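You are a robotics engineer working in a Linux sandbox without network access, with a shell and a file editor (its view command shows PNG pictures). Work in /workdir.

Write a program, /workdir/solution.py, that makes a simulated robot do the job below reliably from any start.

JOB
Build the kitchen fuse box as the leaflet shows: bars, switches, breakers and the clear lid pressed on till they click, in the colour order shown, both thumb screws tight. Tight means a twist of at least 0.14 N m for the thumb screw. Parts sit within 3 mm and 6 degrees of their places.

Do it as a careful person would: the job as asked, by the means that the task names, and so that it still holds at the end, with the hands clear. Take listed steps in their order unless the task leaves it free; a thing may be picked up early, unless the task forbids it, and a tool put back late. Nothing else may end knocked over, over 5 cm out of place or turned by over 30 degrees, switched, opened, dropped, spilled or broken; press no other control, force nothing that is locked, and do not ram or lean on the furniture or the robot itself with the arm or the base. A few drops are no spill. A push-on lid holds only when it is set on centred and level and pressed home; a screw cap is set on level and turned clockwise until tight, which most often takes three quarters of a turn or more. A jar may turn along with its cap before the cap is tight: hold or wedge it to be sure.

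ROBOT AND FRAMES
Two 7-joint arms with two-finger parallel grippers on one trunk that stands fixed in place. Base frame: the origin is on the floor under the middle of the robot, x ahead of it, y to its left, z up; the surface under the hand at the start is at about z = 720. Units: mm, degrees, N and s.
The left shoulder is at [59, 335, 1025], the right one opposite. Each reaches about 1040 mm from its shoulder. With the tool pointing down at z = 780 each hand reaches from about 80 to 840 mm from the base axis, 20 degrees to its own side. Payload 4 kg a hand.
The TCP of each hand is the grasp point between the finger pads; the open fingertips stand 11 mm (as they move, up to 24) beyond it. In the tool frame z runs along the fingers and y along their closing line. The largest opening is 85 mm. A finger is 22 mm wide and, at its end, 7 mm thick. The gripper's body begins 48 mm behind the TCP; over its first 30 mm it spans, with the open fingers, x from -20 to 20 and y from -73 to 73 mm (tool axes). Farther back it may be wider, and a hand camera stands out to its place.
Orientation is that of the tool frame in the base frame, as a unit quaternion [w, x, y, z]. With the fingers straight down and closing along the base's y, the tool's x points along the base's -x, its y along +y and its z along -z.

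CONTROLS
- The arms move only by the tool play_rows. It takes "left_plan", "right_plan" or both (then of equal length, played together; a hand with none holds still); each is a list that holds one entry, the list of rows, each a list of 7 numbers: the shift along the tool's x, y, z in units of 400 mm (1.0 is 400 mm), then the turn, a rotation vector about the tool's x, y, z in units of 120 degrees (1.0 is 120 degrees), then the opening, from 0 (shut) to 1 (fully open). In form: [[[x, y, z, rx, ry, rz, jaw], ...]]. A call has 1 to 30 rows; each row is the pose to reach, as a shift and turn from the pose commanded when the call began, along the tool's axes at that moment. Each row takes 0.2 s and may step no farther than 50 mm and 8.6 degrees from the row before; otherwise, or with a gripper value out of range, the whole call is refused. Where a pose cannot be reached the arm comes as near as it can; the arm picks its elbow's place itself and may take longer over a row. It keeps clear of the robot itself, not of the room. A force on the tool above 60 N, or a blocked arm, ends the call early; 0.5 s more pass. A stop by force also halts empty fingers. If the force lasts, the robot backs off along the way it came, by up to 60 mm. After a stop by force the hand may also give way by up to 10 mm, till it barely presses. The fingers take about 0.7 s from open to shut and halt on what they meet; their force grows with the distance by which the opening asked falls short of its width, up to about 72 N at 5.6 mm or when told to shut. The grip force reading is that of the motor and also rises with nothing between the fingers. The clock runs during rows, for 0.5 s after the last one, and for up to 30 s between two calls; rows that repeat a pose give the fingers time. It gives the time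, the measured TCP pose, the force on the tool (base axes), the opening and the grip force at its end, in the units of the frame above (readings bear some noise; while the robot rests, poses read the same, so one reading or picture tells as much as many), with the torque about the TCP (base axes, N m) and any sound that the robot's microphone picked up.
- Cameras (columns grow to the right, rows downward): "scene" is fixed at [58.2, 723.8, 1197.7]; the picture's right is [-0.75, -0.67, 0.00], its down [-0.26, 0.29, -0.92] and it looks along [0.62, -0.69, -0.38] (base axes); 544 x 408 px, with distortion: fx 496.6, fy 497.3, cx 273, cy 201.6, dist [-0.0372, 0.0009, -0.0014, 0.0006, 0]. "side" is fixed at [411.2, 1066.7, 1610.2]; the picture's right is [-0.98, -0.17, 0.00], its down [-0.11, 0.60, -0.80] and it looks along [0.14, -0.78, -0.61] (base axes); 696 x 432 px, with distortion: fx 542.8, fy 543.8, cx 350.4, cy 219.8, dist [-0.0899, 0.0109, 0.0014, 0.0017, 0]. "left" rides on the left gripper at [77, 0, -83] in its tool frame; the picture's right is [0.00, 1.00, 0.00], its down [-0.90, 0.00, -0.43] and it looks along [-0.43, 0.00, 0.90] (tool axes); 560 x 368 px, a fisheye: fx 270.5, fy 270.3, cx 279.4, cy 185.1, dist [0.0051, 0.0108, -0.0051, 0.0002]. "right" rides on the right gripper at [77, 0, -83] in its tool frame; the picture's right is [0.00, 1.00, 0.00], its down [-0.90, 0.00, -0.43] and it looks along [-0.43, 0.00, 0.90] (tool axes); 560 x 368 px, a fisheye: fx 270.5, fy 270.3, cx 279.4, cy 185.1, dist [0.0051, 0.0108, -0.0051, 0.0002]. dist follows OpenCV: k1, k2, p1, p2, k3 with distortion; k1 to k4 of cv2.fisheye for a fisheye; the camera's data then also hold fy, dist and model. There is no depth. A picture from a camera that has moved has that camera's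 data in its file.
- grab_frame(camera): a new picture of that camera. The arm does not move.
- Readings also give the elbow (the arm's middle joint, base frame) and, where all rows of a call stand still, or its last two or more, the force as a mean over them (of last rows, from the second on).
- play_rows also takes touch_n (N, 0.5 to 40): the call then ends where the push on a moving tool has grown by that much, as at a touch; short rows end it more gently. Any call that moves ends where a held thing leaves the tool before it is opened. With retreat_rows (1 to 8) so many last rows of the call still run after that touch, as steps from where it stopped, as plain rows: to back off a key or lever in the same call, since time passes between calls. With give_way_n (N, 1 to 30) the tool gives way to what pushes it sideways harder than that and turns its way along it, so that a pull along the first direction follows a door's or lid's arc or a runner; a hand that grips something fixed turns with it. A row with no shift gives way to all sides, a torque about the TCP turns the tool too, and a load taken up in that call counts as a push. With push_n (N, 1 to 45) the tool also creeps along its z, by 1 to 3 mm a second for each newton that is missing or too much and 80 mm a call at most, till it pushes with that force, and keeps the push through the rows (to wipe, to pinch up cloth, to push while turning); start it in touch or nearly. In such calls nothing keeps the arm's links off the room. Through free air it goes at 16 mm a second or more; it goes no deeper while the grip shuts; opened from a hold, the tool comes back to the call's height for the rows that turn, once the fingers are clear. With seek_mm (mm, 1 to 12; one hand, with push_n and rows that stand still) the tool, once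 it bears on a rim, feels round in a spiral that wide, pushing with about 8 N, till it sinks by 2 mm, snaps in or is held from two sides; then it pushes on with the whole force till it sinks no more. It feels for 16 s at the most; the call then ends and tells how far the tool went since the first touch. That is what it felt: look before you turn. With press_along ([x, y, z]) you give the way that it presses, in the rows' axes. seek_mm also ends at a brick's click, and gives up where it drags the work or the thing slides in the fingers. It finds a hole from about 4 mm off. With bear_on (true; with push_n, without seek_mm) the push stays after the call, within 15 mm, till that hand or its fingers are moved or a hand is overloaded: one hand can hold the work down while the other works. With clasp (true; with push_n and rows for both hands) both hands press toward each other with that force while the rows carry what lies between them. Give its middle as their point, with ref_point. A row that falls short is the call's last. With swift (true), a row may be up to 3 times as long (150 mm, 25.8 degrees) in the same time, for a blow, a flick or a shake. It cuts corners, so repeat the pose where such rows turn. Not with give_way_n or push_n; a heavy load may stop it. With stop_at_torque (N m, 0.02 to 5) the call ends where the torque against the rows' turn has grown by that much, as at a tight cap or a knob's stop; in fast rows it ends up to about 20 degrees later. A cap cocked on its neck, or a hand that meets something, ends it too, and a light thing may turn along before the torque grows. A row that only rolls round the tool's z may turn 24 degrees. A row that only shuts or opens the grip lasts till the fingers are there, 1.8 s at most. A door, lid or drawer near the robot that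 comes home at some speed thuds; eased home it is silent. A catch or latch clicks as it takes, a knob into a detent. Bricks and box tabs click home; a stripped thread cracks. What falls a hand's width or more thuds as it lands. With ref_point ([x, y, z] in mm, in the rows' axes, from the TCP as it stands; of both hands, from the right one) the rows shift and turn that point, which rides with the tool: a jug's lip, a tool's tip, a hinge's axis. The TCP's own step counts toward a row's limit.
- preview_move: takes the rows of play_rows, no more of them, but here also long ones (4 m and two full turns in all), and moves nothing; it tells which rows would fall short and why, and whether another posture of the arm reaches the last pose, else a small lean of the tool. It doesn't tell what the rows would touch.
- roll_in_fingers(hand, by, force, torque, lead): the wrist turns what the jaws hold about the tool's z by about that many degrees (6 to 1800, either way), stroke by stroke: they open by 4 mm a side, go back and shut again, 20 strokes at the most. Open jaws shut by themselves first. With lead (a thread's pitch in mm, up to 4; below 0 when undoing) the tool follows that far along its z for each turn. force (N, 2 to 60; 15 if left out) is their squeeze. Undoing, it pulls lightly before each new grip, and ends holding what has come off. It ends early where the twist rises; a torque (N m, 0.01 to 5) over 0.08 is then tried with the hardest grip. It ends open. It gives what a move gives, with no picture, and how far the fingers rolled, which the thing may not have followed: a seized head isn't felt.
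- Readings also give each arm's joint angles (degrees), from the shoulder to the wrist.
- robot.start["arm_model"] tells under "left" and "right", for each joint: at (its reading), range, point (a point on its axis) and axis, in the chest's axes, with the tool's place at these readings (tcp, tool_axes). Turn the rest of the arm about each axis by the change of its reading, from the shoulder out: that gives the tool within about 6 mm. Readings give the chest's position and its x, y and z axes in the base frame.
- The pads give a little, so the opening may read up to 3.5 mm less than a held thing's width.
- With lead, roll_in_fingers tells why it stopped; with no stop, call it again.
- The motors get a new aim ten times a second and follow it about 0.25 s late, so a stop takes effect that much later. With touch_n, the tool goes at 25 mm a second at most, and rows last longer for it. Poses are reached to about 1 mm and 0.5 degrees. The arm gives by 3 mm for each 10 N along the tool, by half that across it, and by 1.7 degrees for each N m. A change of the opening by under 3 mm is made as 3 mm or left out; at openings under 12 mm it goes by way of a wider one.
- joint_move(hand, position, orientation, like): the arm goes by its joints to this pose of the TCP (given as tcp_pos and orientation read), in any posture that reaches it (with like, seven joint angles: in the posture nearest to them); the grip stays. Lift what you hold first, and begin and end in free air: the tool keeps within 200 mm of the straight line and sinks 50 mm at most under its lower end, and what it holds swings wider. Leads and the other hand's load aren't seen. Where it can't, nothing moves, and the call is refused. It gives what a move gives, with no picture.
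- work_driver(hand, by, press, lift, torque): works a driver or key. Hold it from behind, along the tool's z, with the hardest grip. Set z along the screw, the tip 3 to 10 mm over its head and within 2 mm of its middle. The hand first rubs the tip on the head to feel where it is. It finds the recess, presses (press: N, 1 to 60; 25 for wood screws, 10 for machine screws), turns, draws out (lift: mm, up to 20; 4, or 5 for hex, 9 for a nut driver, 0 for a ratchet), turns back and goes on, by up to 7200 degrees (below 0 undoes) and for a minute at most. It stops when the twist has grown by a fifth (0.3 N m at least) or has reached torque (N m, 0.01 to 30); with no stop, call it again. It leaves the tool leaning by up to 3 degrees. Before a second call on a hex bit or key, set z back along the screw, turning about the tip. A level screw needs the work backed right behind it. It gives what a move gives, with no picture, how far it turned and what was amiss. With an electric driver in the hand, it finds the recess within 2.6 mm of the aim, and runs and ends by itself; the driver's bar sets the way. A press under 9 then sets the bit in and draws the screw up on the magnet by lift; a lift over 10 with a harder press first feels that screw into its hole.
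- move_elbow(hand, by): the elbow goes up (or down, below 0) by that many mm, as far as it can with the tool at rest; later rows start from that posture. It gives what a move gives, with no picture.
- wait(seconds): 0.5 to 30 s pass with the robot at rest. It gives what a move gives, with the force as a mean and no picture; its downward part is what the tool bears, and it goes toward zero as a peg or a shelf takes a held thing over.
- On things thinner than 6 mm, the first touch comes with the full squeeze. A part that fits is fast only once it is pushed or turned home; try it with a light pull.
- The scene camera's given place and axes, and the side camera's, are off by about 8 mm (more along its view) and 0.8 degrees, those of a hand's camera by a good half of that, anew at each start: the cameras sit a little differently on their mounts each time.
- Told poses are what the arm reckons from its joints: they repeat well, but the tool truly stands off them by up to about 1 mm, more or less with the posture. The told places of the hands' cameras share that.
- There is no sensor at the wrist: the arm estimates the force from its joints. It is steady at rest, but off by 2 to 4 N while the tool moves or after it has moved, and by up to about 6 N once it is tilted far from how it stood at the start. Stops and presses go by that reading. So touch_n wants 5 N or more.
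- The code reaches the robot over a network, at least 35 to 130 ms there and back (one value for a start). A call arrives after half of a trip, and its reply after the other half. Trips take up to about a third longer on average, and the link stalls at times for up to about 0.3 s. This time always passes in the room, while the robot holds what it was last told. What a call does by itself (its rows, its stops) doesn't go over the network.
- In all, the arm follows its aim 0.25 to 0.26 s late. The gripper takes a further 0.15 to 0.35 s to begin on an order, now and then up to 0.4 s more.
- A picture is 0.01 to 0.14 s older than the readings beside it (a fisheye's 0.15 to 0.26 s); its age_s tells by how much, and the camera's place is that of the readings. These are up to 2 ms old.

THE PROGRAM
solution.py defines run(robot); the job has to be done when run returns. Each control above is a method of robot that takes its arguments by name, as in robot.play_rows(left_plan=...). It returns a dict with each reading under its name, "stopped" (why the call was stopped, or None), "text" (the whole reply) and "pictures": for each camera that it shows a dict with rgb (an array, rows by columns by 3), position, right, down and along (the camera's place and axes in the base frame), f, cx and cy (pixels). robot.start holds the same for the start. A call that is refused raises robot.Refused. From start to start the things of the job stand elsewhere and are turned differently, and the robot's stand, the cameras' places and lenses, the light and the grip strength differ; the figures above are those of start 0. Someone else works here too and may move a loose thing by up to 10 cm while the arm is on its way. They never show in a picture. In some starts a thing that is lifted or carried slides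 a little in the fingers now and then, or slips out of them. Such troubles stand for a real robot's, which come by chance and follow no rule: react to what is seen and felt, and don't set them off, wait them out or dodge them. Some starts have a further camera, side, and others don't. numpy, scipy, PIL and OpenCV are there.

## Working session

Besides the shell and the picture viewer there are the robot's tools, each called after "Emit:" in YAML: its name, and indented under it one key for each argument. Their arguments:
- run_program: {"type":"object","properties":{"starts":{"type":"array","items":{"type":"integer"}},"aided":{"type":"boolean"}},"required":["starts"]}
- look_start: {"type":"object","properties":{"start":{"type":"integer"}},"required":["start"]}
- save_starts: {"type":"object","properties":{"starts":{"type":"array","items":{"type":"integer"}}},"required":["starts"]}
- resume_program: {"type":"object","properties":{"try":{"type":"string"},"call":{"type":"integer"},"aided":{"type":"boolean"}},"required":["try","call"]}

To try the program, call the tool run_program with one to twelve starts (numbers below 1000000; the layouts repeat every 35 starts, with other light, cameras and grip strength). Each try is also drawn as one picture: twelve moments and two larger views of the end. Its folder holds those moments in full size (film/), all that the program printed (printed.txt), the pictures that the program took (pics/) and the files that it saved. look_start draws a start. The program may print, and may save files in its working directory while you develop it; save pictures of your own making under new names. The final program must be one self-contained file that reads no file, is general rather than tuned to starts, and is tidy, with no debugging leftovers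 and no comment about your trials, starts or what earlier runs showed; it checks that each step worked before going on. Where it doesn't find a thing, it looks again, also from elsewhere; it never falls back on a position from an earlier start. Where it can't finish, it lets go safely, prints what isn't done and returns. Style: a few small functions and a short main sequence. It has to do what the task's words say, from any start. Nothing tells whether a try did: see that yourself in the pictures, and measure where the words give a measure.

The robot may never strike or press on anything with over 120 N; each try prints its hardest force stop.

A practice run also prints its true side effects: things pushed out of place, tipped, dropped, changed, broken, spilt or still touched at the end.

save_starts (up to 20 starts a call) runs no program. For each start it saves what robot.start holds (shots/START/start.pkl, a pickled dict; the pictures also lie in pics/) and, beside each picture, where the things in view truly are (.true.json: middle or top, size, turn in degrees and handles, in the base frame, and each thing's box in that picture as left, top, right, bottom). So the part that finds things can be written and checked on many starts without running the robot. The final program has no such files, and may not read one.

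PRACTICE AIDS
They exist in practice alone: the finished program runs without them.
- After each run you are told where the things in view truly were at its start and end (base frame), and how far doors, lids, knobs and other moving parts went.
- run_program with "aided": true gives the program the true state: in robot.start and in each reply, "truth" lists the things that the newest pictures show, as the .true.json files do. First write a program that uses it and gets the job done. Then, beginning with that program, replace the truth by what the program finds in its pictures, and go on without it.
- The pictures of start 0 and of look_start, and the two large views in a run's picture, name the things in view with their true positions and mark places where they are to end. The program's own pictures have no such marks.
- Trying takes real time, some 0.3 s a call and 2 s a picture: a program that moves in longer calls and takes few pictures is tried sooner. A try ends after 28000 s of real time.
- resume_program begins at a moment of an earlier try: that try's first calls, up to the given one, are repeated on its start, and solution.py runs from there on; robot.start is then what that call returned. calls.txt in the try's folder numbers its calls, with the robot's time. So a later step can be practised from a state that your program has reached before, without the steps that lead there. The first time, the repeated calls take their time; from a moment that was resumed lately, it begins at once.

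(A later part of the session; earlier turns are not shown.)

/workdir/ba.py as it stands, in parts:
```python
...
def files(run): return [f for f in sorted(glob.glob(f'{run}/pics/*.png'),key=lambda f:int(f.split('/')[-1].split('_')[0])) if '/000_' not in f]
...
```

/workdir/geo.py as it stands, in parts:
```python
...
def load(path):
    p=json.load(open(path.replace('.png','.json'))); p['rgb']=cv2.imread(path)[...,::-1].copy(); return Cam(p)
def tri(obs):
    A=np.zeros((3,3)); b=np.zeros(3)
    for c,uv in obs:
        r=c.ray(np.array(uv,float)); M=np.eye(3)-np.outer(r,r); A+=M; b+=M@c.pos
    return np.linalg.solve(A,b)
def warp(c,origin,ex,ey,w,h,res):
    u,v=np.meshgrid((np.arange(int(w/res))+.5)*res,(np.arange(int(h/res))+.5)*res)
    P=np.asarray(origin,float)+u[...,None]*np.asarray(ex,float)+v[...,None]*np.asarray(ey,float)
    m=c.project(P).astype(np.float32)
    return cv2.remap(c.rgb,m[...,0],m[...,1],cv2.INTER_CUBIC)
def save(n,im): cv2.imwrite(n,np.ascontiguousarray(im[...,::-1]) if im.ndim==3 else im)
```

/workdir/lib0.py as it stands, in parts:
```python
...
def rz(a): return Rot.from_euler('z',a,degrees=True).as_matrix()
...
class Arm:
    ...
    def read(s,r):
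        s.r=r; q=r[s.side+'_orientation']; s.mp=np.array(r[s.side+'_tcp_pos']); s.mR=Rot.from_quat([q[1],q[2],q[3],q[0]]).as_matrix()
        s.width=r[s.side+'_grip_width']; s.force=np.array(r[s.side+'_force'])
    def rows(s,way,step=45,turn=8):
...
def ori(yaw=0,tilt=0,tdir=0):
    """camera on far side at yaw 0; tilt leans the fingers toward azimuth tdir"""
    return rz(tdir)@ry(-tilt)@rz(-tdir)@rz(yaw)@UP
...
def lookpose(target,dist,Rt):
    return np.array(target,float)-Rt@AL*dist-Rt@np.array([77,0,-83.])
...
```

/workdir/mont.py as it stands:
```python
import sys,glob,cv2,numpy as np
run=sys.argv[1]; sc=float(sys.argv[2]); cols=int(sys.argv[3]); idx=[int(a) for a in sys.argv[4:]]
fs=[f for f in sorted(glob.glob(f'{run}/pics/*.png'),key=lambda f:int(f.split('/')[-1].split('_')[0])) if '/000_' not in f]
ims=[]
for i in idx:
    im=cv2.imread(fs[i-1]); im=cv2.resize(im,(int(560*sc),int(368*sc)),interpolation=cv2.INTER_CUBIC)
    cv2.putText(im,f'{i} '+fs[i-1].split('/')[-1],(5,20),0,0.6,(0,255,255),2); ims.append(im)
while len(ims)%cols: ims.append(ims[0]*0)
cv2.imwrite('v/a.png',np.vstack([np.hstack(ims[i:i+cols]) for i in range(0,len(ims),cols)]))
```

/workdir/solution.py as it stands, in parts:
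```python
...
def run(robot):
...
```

```bash
cd /workdir; cat > meas.py <<'E'
from geo import *
from ba import files
def cams(run):
    P=pickle.load(open(run.split('/')[-1]+'_ba.pkl','rb')); out=[None]
    for f in files(run):
        c=load(f); c.pos,c.R=P[f]; out.append(c)
    return out
def grid(c,origin,ex,ey,w,h,res,step=10):
    im=np.ascontiguousarray(warp(c,origin,ex,ey,w,h,res)); o=np.array(origin,float); ex=np.array(ex,float); ey=np.array(ey,float)
    a0=o@np.abs(ex); sa=np.sign(ex.sum()); b0=o@np.abs(ey); sb=np.sign(ey.sum())
    ov=im.copy()
    for k in range(0,int(w)+1,step):
        cv2.line(ov,(int(k/res),0),(int(k/res),im.shape[0]),(0,255,255),1)
        if k%(2*step)==0: cv2.putText(im,'%d'%round(a0+sa*k),(int(k/res)+1,12),0,0.4,(255,0,0),1);cv2.putText(ov,'%d'%round(a0+sa*k),(int(k/res)+1,12),0,0.4,(255,0,0),1)
    for k in range(0,int(h)+1,step):
        cv2.line(ov,(0,int(k/res)),(im.shape[1],int(k/res)),(0,255,255),1)
        if k%(2*step)==0: cv2.putText(im,'%d'%round(b0+sb*k),(0,int(k/res)-2),0,0.4,(255,0,0),1);cv2.putText(ov,'%d'%round(b0+sb*k),(0,int(k/res)-2),0,0.4,(255,0,0),1)
    return cv2.addWeighted(im,.7,ov,.3,0)
E
python3 - <<'E'
from meas import *
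C=cams('runs/005_start0')
def P(i,x,y,col,row): return (C[i],((x-col*952)/1.7-0.2,(y-row*625)/1.7-0.2))
# from montage coordinates
print('postBL',tri([P(2,261,146,0,0),P(3,1348,246,1,0),P(4,152,882,0,1),P(5,1359,645,1,1),P(7,234,1496,0,2),P(8,1391,1418,1,2)]))
print('postFR',tri([P(2,771,466,0,0),P(3,1812,538,1,0),P(5,1837,978,1,1),P(8,1890,1668,1,2),P(18,830,103,0,0),P(22,487,721,0,1)]))
print('blue far-left',tri([P(2,359,167,0,0),P(3,1440,257,1,0),P(4,269,884,0,1),P(5,1441,695,1,1),P(7,341,1567,0,2)]))
print('green far-right',tri([P(2,669,175,0,0),P(3,1733,265,1,0),P(4,599,884,0,1),P(7,697,1569,0,2)]))
print('slot1 top-left far',tri([P(2,355,102,0,0),P(3,1456,198,1,0),P(4,251,829,0,1),P(7,352,1482,0,2)]))
print('rail near mark',tri([P(2,456,346,0,0),P(3,1584,449,1,0),P(5,1584,868,1,1)]))
E
```

```text
postBL [773.61136958 114.83555136 786.36839916]
postFR [645.62927213 -95.27946976 786.51810956]
blue far-left [775.75313784  83.79398635 741.10770267]
green far-right [776.30797791 -64.65653705 740.1782067 ]
slot1 top-left far [794.57899195  78.472475   771.31003193]
rail near mark [694.84803629  30.9506967  766.87483155]
```

```bash
cd /workdir; python3 - <<'E'
from meas import *
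C=cams('runs/005_start0')
a=grid(C[2],(810,150,771),(0,-1,0),(-1,0,0),280,200,0.3)
b=grid(C[5],(810,150,740),(0,-1,0),(-1,0,0),280,200,0.3)
c=grid(C[7],(792,150,800),(0,-1,0),(0,0,-1),280,80,0.3)
d=grid(C[20],(625,150,800),(0,-1,0),(0,0,-1),280,80,0.3)
save('v/a.png',np.vstack([np.hstack([a,b]),np.hstack([c,d])]))
E
```

```text
(no output)
```

View /workdir/v/a.png

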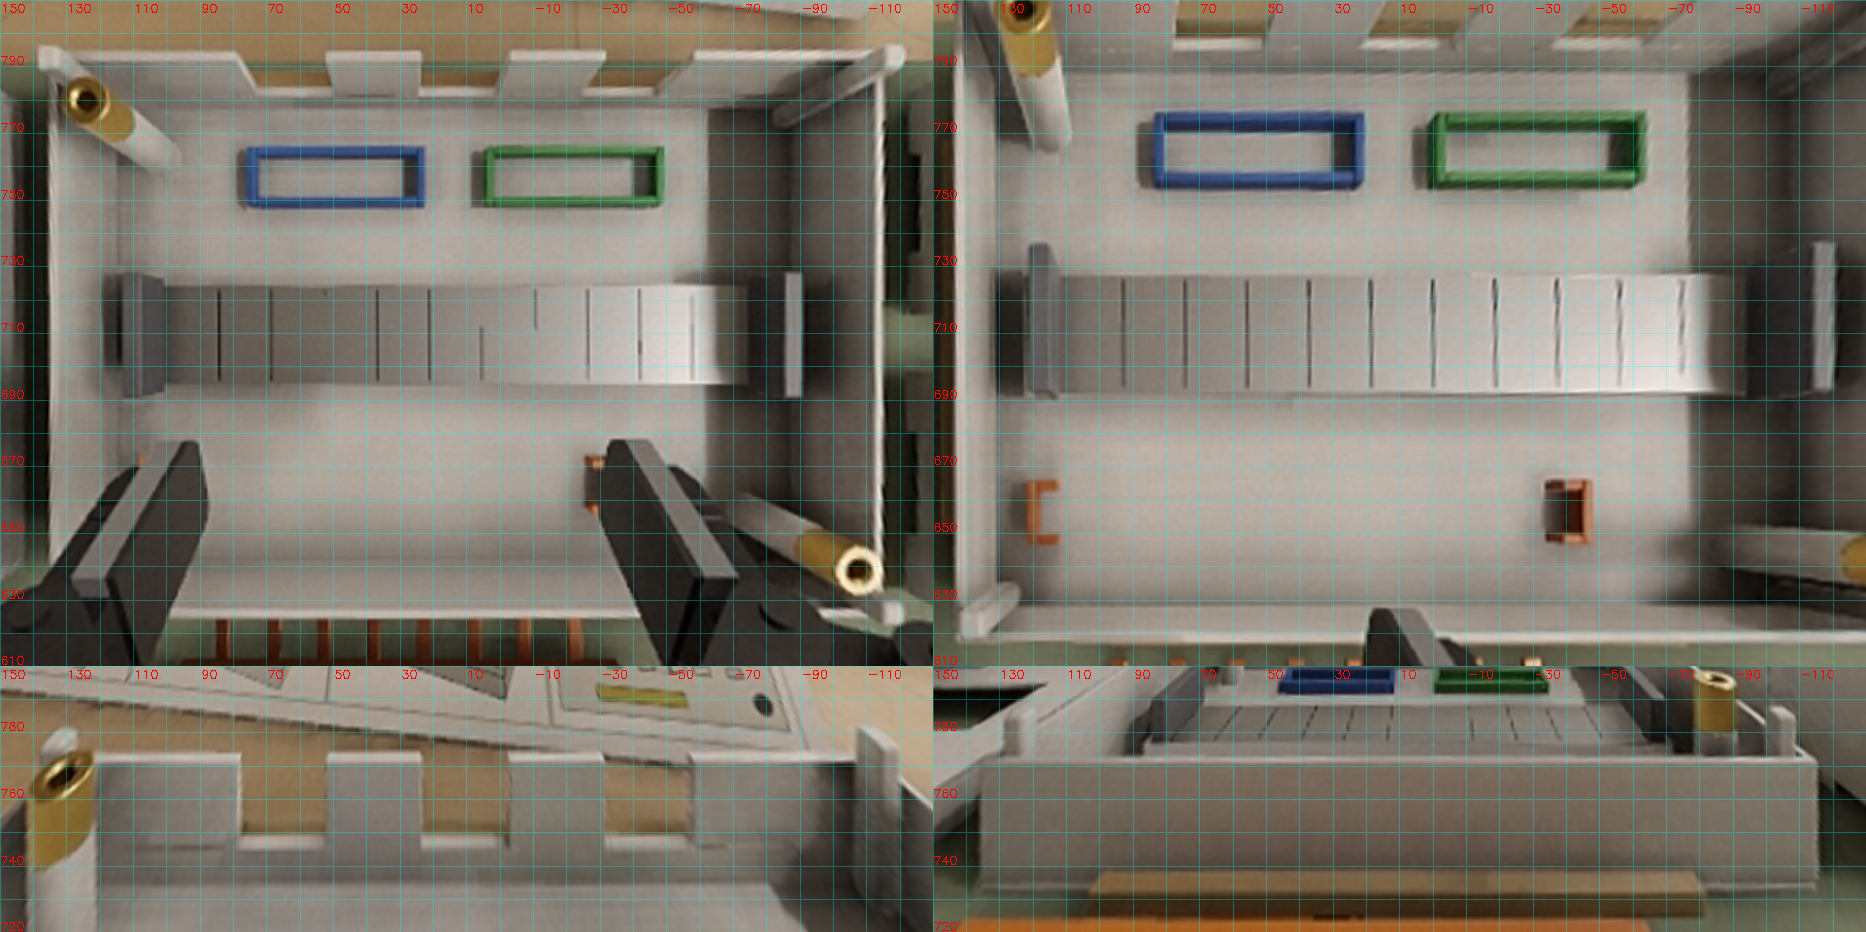

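```bash
cd /workdir
cat >> lib0.py <<'E'
def both(robot,L,Rr,lw,rw,still=2):
    a=L.rows(lw); b=Rr.rows(rw); n=max(len(a),len(b))+still
    a+=[a[-1]]*(n-len(a)); b+=[b[-1]]*(n-len(b))
    for i in range(0,n,30):
        pl={}
        for A,rows in((L,a),(Rr,b)):
            part=rows[i:i+30]
            pl[A.side+'_plan']=[[[float(v) for v in [*(A.R.T@(p-A.p)/400),*(Rot.from_matrix(A.R.T@R).as_rotvec(degrees=True)/120),j]] for p,R,j in part]]
            A.p,A.R=part[-1][:2]
        r=robot.play_rows(**pl)
        for A in(L,Rr):
            A.read(r)
            if np.linalg.norm(A.p-A.mp)>4: print('SHORT',A.side,A.p.round(),(A.mp-A.p).round(1),[l for l in r['text'].split('\n') if ':' not in l[:24]]); A.p,A.R=A.mp.copy(),A.mR.copy()
    return r
def flip(robot,L,Rr):
    pl={}
    for A in(L,Rr):
        j=A.r[A.side+'_joint angles'][6]; s=-np.sign(j)*(1 if A.side=='left' else -1)
        pl[A.side+'_plan']=[[[0,0,0,0,0,float(s*22.5*min(i,8)/120),1] for i in range(1,10)]]
        A.R=A.R@rz(180)
    r=robot.play_rows(**pl); L.read(r); Rr.read(r)
    for A in(L,Rr): print('flip err',Rot.from_matrix(A.R.T@A.mR).magnitude()*57.3,(A.p-A.mp).round(1),A.r[A.side+'_joint angles'])
E
cat lib0.py > solution.py; cat >> solution.py <<'E'
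def run(robot):
    L=Arm(robot,'left'); Rr=Arm(robot,'right')
    y0=[t for t in robot.start['truth'] if t['name']=='busbar'][0]['centre'][1]-20
    flip(robot,L,Rr)
    Rt=ori(0,25.5)
    for x,z,yl,yr in[(740,1040,330,-100),(740,1040,170,-250),(740,1040,20,-400),(560,1000,20,-400),(560,1000,170,-250),(560,1000,330,-100)]:
        both(robot,L,Rr,[(lookpose([x,y0+yl,z],0,Rt),Rt,1)],[(lookpose([x,y0+yr,z],0,Rt),Rt,1)])
        robot.grab_frame(camera='left'); robot.grab_frame(camera='right')
E
```

```text
(no output)
```

Emit:
run_program:
  starts: [0,1,2,3]
  aided: true

```text
start 0: the program ran to its end; ended at 15 s after 19 calls; force stops 0; side effects: none; picture: runs/006_start0/film.png
truly, at the start (base frame, mm): cable grommet middle [535.0, 81.0, 746.0], turned 8.0 degrees; cable grommet middle [570.0, 158.0, 746.0], turned -134.0 degrees; cable grommet middle [540.0, -18.0, 746.0], turned -90.0 degrees; busbar middle [592.0, 30.0, 743.0], turned -90.0 degrees; fuse box cover middle [707.0, 293.0, 749.0], turned -90.0 degrees; blue neutral bar middle [516.0, -193.0, 737.0], turned 44.0 degrees; green earth bar middle [827.0, -308.0, 727.0], turned 100.0 degrees; main switch middle [755.0, -175.0, 770.0], turned -90.0 degrees; earth leakage switch middle [653.0, -300.0, 770.0], turned -90.0 degrees; purple breaker middle [755.0, -365.0, 770.0], turned -90.0 degrees; blue breaker middle [653.0, -165.0, 770.0], turned -90.0 degrees; black breaker middle [755.0, -275.0, 770.0], turned -90.0 degrees; black breaker middle [653.0, -235.0, 770.0], turned -90.0 degrees; orange breaker middle [653.0, -365.0, 770.0], turned -90.0 degrees; green breaker middle [755.0, -230.0, 770.0], turned -90.0 degrees; blank module middle [755.0, -320.0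, 765.0], turned -90.0 degrees
truly, at the end (base frame, mm): cable grommet middle [535.0, 81.0, 746.0], turned 8.0 degrees; cable grommet middle [570.0, 158.0, 746.0], turned -134.0 degrees; cable grommet middle [540.0, -18.0, 746.0], turned -90.0 degrees; busbar middle [592.0, 30.0, 743.0], turned -90.0 degrees; fuse box cover middle [707.0, 293.0, 749.0], turned -90.0 degrees; blue neutral bar middle [516.0, -193.0, 737.0], turned 44.0 degrees; green earth bar middle [827.0, -308.0, 727.0], turned 100.0 degrees; main switch middle [755.0, -175.0, 770.0], turned -90.0 degrees; earth leakage switch middle [653.0, -300.0, 770.0], turned -90.0 degrees; purple breaker middle [755.0, -365.0, 770.0], turned -90.0 degrees; blue breaker middle [653.0, -165.0, 770.0], turned -90.0 degrees; black breaker middle [755.0, -275.0, 770.0], turned -90.0 degrees; black breaker middle [653.0, -235.0, 770.0], turned -90.0 degrees; orange breaker middle [653.0, -365.0, 770.0], turned -90.0 degrees; green breaker middle [755.0, -230.0, 770.0], turned -90.0 degrees; blank module middle [755.0, -320.0, 765.0], turned -90.0 degrees
flip err 0.499526891891805 [ 0.1 -0.4  0. ] [58.3, 33.8, 77.4, 81.3, -33.0, 90.0, 16.2]
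flip err 0.1620688067192977 [-0.3 -0.1  0.5] [49.1, 37.3, 80.8, 84.1, -36.8, 89.0, 30.0]

start 1: the program ran to its end; ended at 15 s after 19 calls; force stops 0; side effects: none; picture: runs/006_start1/film.png
truly, at the start (base frame, mm): cable grommet middle [524.0, 231.0, 746.0], turned -123.0 degrees; cable grommet middle [540.0, 146.0, 746.0], turned -90.0 degrees; cable grommet middle [540.0, 82.0, 746.0], turned -90.0 degrees; busbar middle [592.0, 130.0, 743.0], turned -90.0 degrees; fuse box cover middle [707.0, 393.0, 749.0], turned -90.0 degrees; blue neutral bar middle [503.0, -131.0, 734.0], turned 86.0 degrees; green earth bar middle [519.0, -199.0, 738.0], turned -170.0 degrees; main switch middle [755.0, -75.0, 770.0], turned -90.0 degrees; earth leakage switch middle [653.0, -200.0, 770.0], turned -90.0 degrees; purple breaker middle [755.0, -265.0, 770.0], turned -90.0 degrees; blue breaker middle [653.0, -65.0, 770.0], turned -90.0 degrees; black breaker middle [755.0, -175.0, 770.0], turned -90.0 degrees; black breaker middle [653.0, -135.0, 770.0], turned -90.0 degrees; orange breaker middle [653.0, -265.0, 770.0], turned -90.0 degrees; green breaker middle [755.0, -130.0, 770.0], turned -90.0 degrees; blank module middle [755.0, -220.0, 765.0], turned -90.0 degrees
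truly, at the end (base frame, mm): cable grommet middle [524.0, 231.0, 746.0], turned -123.0 degrees; cable grommet middle [540.0, 146.0, 746.0], turned -90.0 degrees; cable grommet middle [540.0, 82.0, 746.0], turned -90.0 degrees; busbar middle [592.0, 130.0, 743.0], turned -90.0 degrees; fuse box cover middle [707.0, 393.0, 749.0], turned -90.0 degrees; blue neutral bar middle [503.0, -131.0, 734.0], turned 86.0 degrees; green earth bar middle [519.0, -199.0, 738.0], turned -170.0 degrees; main switch middle [755.0, -75.0, 770.0], turned -90.0 degrees; earth leakage switch middle [653.0, -200.0, 770.0], turned -90.0 degrees; purple breaker middle [755.0, -265.0, 770.0], turned -90.0 degrees; blue breaker middle [653.0, -65.0, 770.0], turned -90.0 degrees; black breaker middle [755.0, -175.0, 770.0], turned -90.0 degrees; black breaker middle [653.0, -135.0, 770.0], turned -90.0 degrees; orange breaker middle [653.0, -265.0, 770.0], turned -90.0 degrees; green breaker middle [755.0, -130.0, 770.0], turned -90.0 degrees; blank module middle [755.0, -220.0, 765.0], turned -90.0 degrees
flip err 0.3241363979310939 [ 0.  -0.4 -0.4] [-40.1, 53.8, -89.6, 83.5, 54.2, 93.7, -44.4]
flip err 0.11459996180002292 [ 0.2 -0.1 -0.1] [60.1, 42.5, 79.3, 79.1, -41.5, 90.9, 14.8]

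start 2: the program ran to its end; ended at 16 s after 19 calls; force stops 0; side effects: none; picture: runs/006_start2/film.png
truly, at the start (base frame, mm): cable grommet middle [505.0, 118.0, 725.0], turned -79.0 degrees; cable grommet middle [540.0, -4.0, 746.0], turned -90.0 degrees; cable grommet middle [540.0, -68.0, 746.0], turned -90.0 degrees; busbar middle [592.0, -20.0, 743.0], turned -90.0 degrees; fuse box cover middle [707.0, 243.0, 749.0], turned -90.0 degrees; blue neutral bar middle [575.0, -251.0, 739.0], turned -169.0 degrees; green earth bar middle [554.0, -340.0, 739.0], turned 93.0 degrees; main switch middle [755.0, -225.0, 770.0], turned -90.0 degrees; earth leakage switch middle [653.0, -350.0, 770.0], turned -90.0 degrees; purple breaker middle [755.0, -415.0, 770.0], turned -90.0 degrees; blue breaker middle [653.0, -215.0, 770.0], turned -90.0 degrees; black breaker middle [755.0, -325.0, 770.0], turned -90.0 degrees; black breaker middle [653.0, -285.0, 770.0], turned -90.0 degrees; orange breaker middle [653.0, -415.0, 770.0], turned -90.0 degrees; green breaker middle [755.0, -280.0, 770.0], turned -90.0 degrees; blank module middle [536.0, -450.0, 741.0], turned -103.0 degrees
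truly, at the end (base frame, mm): cable grommet middle [505.0, 118.0, 725.0], turned -79.0 degrees; cable grommet middle [540.0, -4.0, 746.0], turned -90.0 degrees; cable grommet middle [540.0, -68.0, 746.0], turned -90.0 degrees; busbar middle [592.0, -20.0, 743.0], turned -90.0 degrees; fuse box cover middle [707.0, 243.0, 749.0], turned -90.0 degrees; blue neutral bar middle [575.0, -251.0, 739.0], turned -169.0 degrees; green earth bar middle [554.0, -340.0, 739.0], turned 93.0 degrees; main switch middle [755.0, -225.0, 770.0], turned -90.0 degrees; earth leakage switch middle [653.0, -350.0, 770.0], turned -90.0 degrees; purple breaker middle [755.0, -415.0, 770.0], turned -90.0 degrees; blue breaker middle [653.0, -215.0, 770.0], turned -90.0 degrees; black breaker middle [755.0, -325.0, 770.0], turned -90.0 degrees; black breaker middle [653.0, -285.0, 770.0], turned -90.0 degrees; orange breaker middle [653.0, -415.0, 770.0], turned -90.0 degrees; green breaker middle [755.0, -280.0, 770.0], turned -90.0 degrees; blank module middle [536.0, -450.0, 741.0], turned -103.0 degrees
flip err 0.34379896860556725 [ 0.4 -0.2  0.5] [58.2, 34.9, 75.7, 80.7, -33.9, 89.4, 14.6]
flip err 0.3437996944004915 [-0.3 -0.5 -0.1] [48.5, 43.0, 84.3, 90.0, -42.7, 86.1, 37.1]

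start 3: the program ran to its end; ended at 16 s after 19 calls; force stops 0; side effects: none; picture: runs/006_start3/film.png
truly, at the start (base frame, mm): cable grommet middle [493.0, 65.0, 725.0], turned 45.0 degrees; cable grommet middle [540.0, -4.0, 746.0], turned -90.0 degrees; cable grommet middle [540.0, -68.0, 746.0], turned -90.0 degrees; busbar middle [592.0, -20.0, 743.0], turned -90.0 degrees; fuse box cover middle [707.0, 243.0, 749.0], turned -90.0 degrees; blue neutral bar middle [541.0, -257.0, 739.0], turned 27.0 degrees; green earth bar middle [539.0, -345.0, 739.0], turned -2.0 degrees; main switch middle [755.0, -225.0, 770.0], turned -90.0 degrees; earth leakage switch middle [642.0, -361.0, 750.0], turned -74.0 degrees; purple breaker middle [755.0, -415.0, 770.0], turned -90.0 degrees; blue breaker middle [653.0, -215.0, 770.0], turned -90.0 degrees; black breaker middle [755.0, -325.0, 770.0], turned -90.0 degrees; black breaker middle [653.0, -285.0, 770.0], turned -90.0 degrees; orange breaker middle [653.0, -415.0, 770.0], turned -90.0 degrees; green breaker middle [755.0, -280.0, 770.0], turned -90.0 degrees; blank module middle [506.0, -423.0, 737.0], turned -180.0 degrees
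truly, at the end (base frame, mm): cable grommet middle [493.0, 65.0, 725.0], turned 45.0 degrees; cable grommet middle [540.0, -4.0, 746.0], turned -90.0 degrees; cable grommet middle [540.0, -68.0, 746.0], turned -90.0 degrees; busbar middle [592.0, -20.0, 743.0], turned -90.0 degrees; fuse box cover middle [707.0, 243.0, 749.0], turned -90.0 degrees; blue neutral bar middle [541.0, -257.0, 739.0], turned 27.0 degrees; green earth bar middle [539.0, -345.0, 739.0], turned -2.0 degrees; main switch middle [755.0, -225.0, 770.0], turned -90.0 degrees; earth leakage switch middle [642.0, -361.0, 750.0], turned -74.0 degrees; purple breaker middle [755.0, -415.0, 770.0], turned -90.0 degrees; blue breaker middle [653.0, -215.0, 770.0], turned -90.0 degrees; black breaker middle [755.0, -325.0, 770.0], turned -90.0 degrees; black breaker middle [653.0, -285.0, 770.0], turned -90.0 degrees; orange breaker middle [653.0, -415.0, 770.0], turned -90.0 degrees; green breaker middle [755.0, -280.0, 770.0], turned -90.0 degrees; blank module middle [506.0, -423.0, 737.0], turned -180.0 degrees
flip err 0.16206803689731603 [-0.2 -0.1 -0.3] [58.6, 40.3, 72.9, 84.1, -38.7, 83.6, 14.3]
flip err 0.4131943856653815 [ 0.2  0.1 -0.1] [58.5, 35.0, 79.2, 91.1, -34.7, 83.0, 23.0]
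```

```bash
ls /workdir/runs
```

```text
002_start1
004_start0
005_start0
006_start0
006_start1
006_start2
006_start3
```

```bash
cd /workdir; python3 mont.py runs/006_start3 1.13 3 1 3 5 2 4 6 11 9 7 12 10 8
```

```text
(no output)
```

View /workdir/v/a.png

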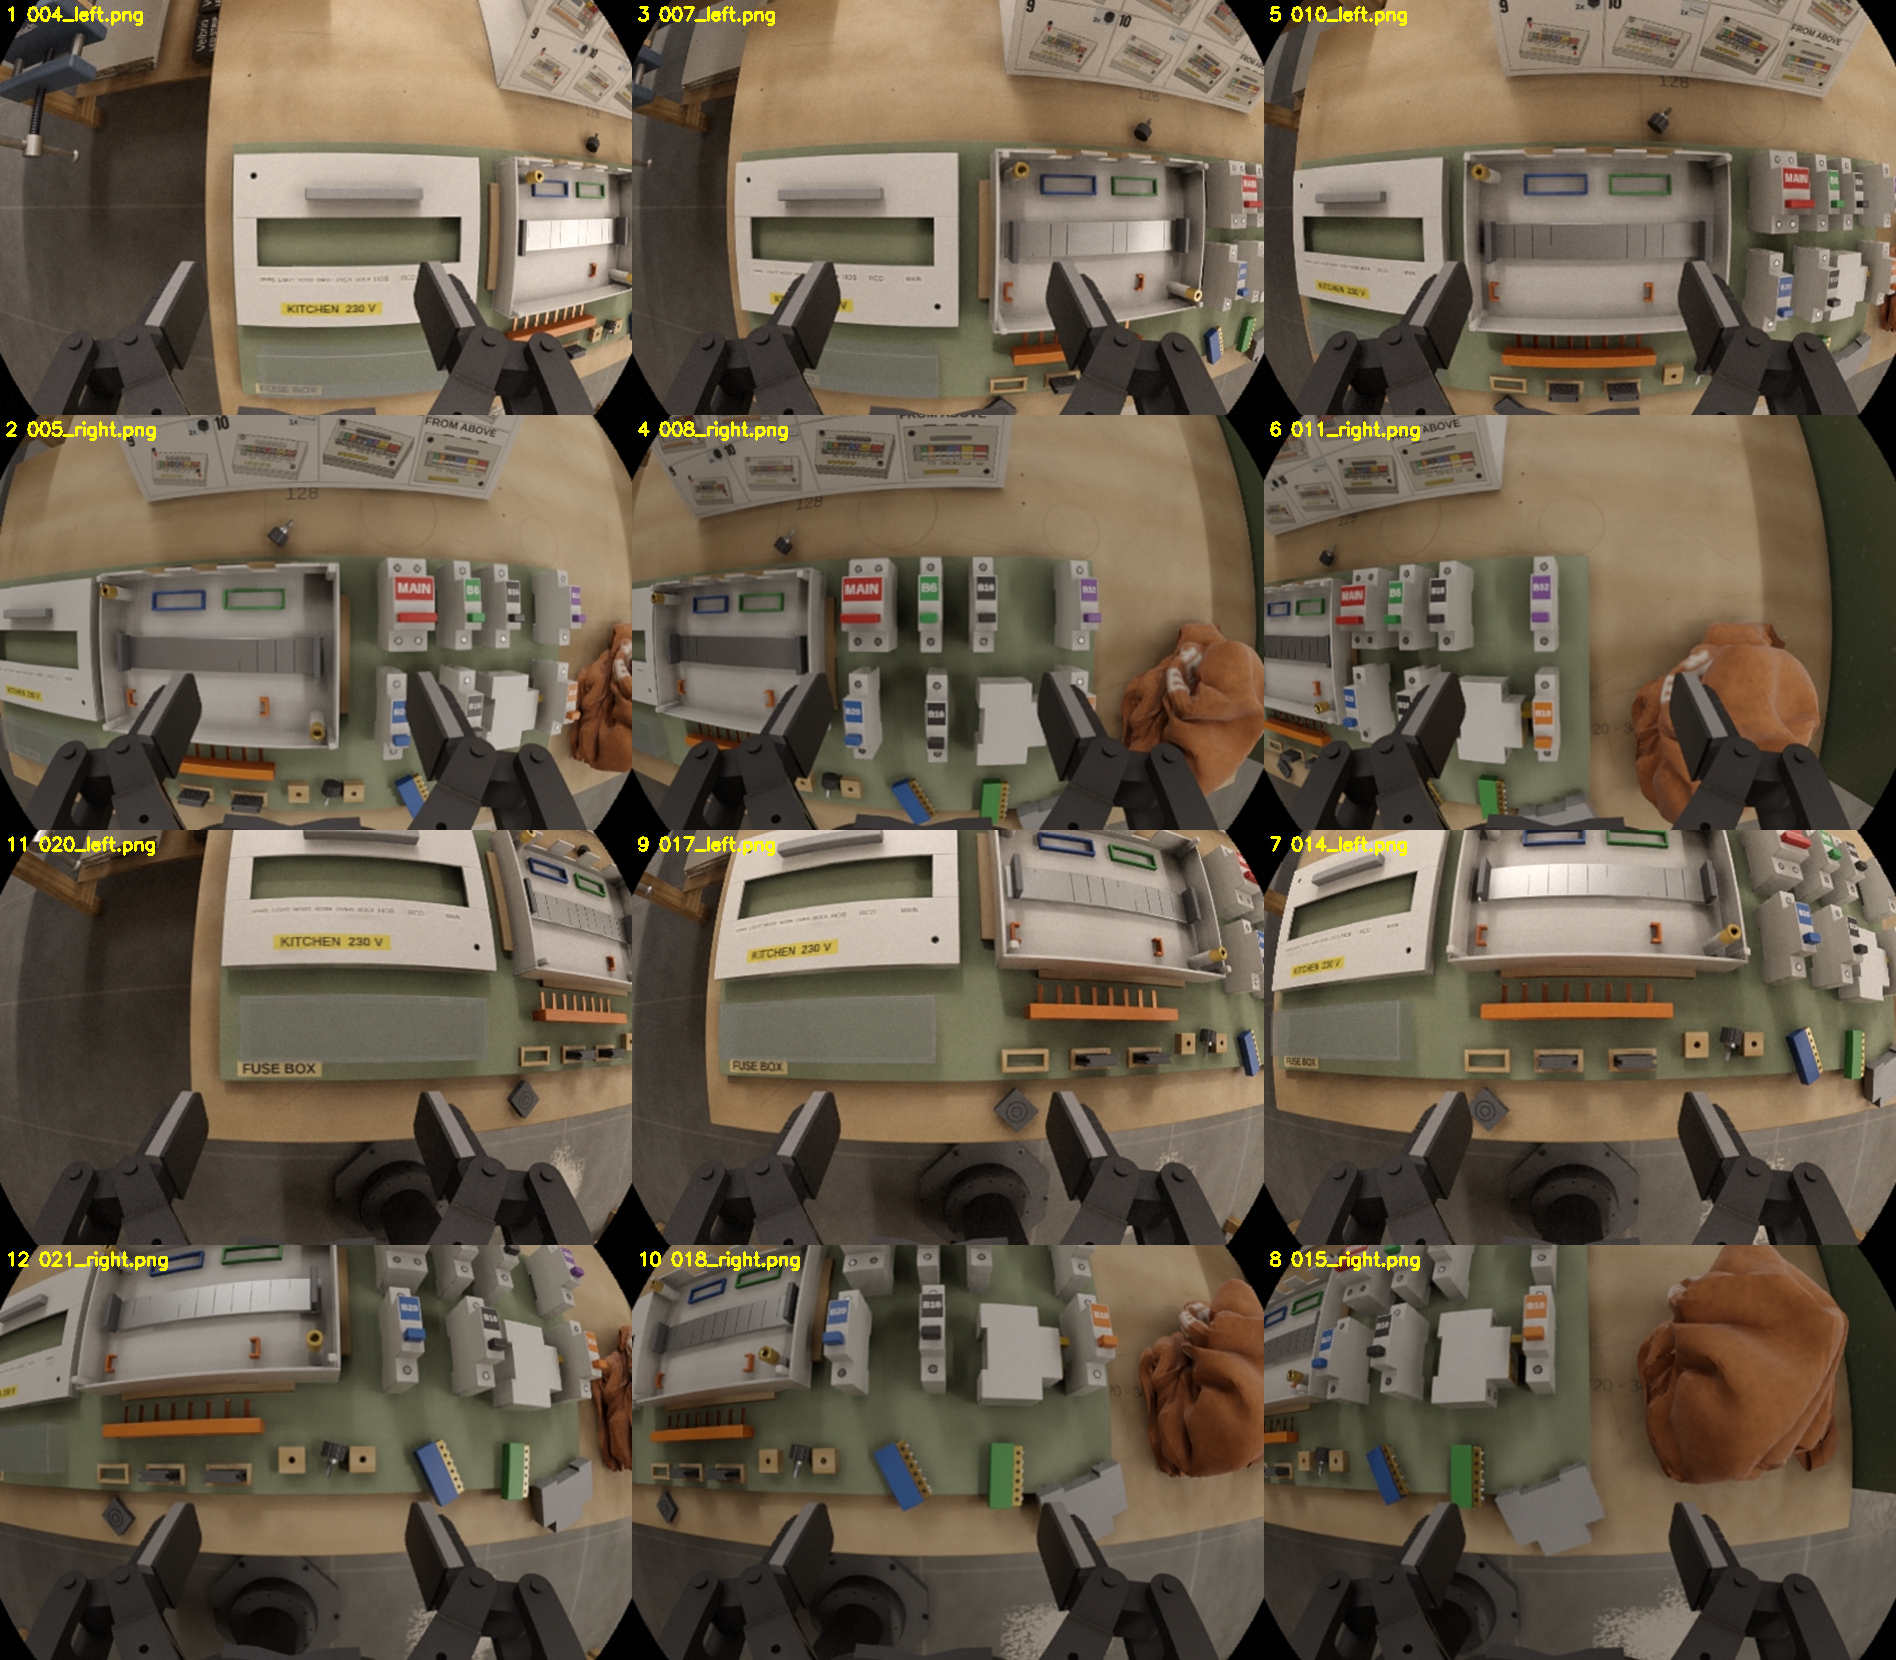

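```bash
cd /workdir; sed -i "s/    for A in(L,Rr): print('flip err'.*//" lib0.py solution.py
```

```text
(no output)
```

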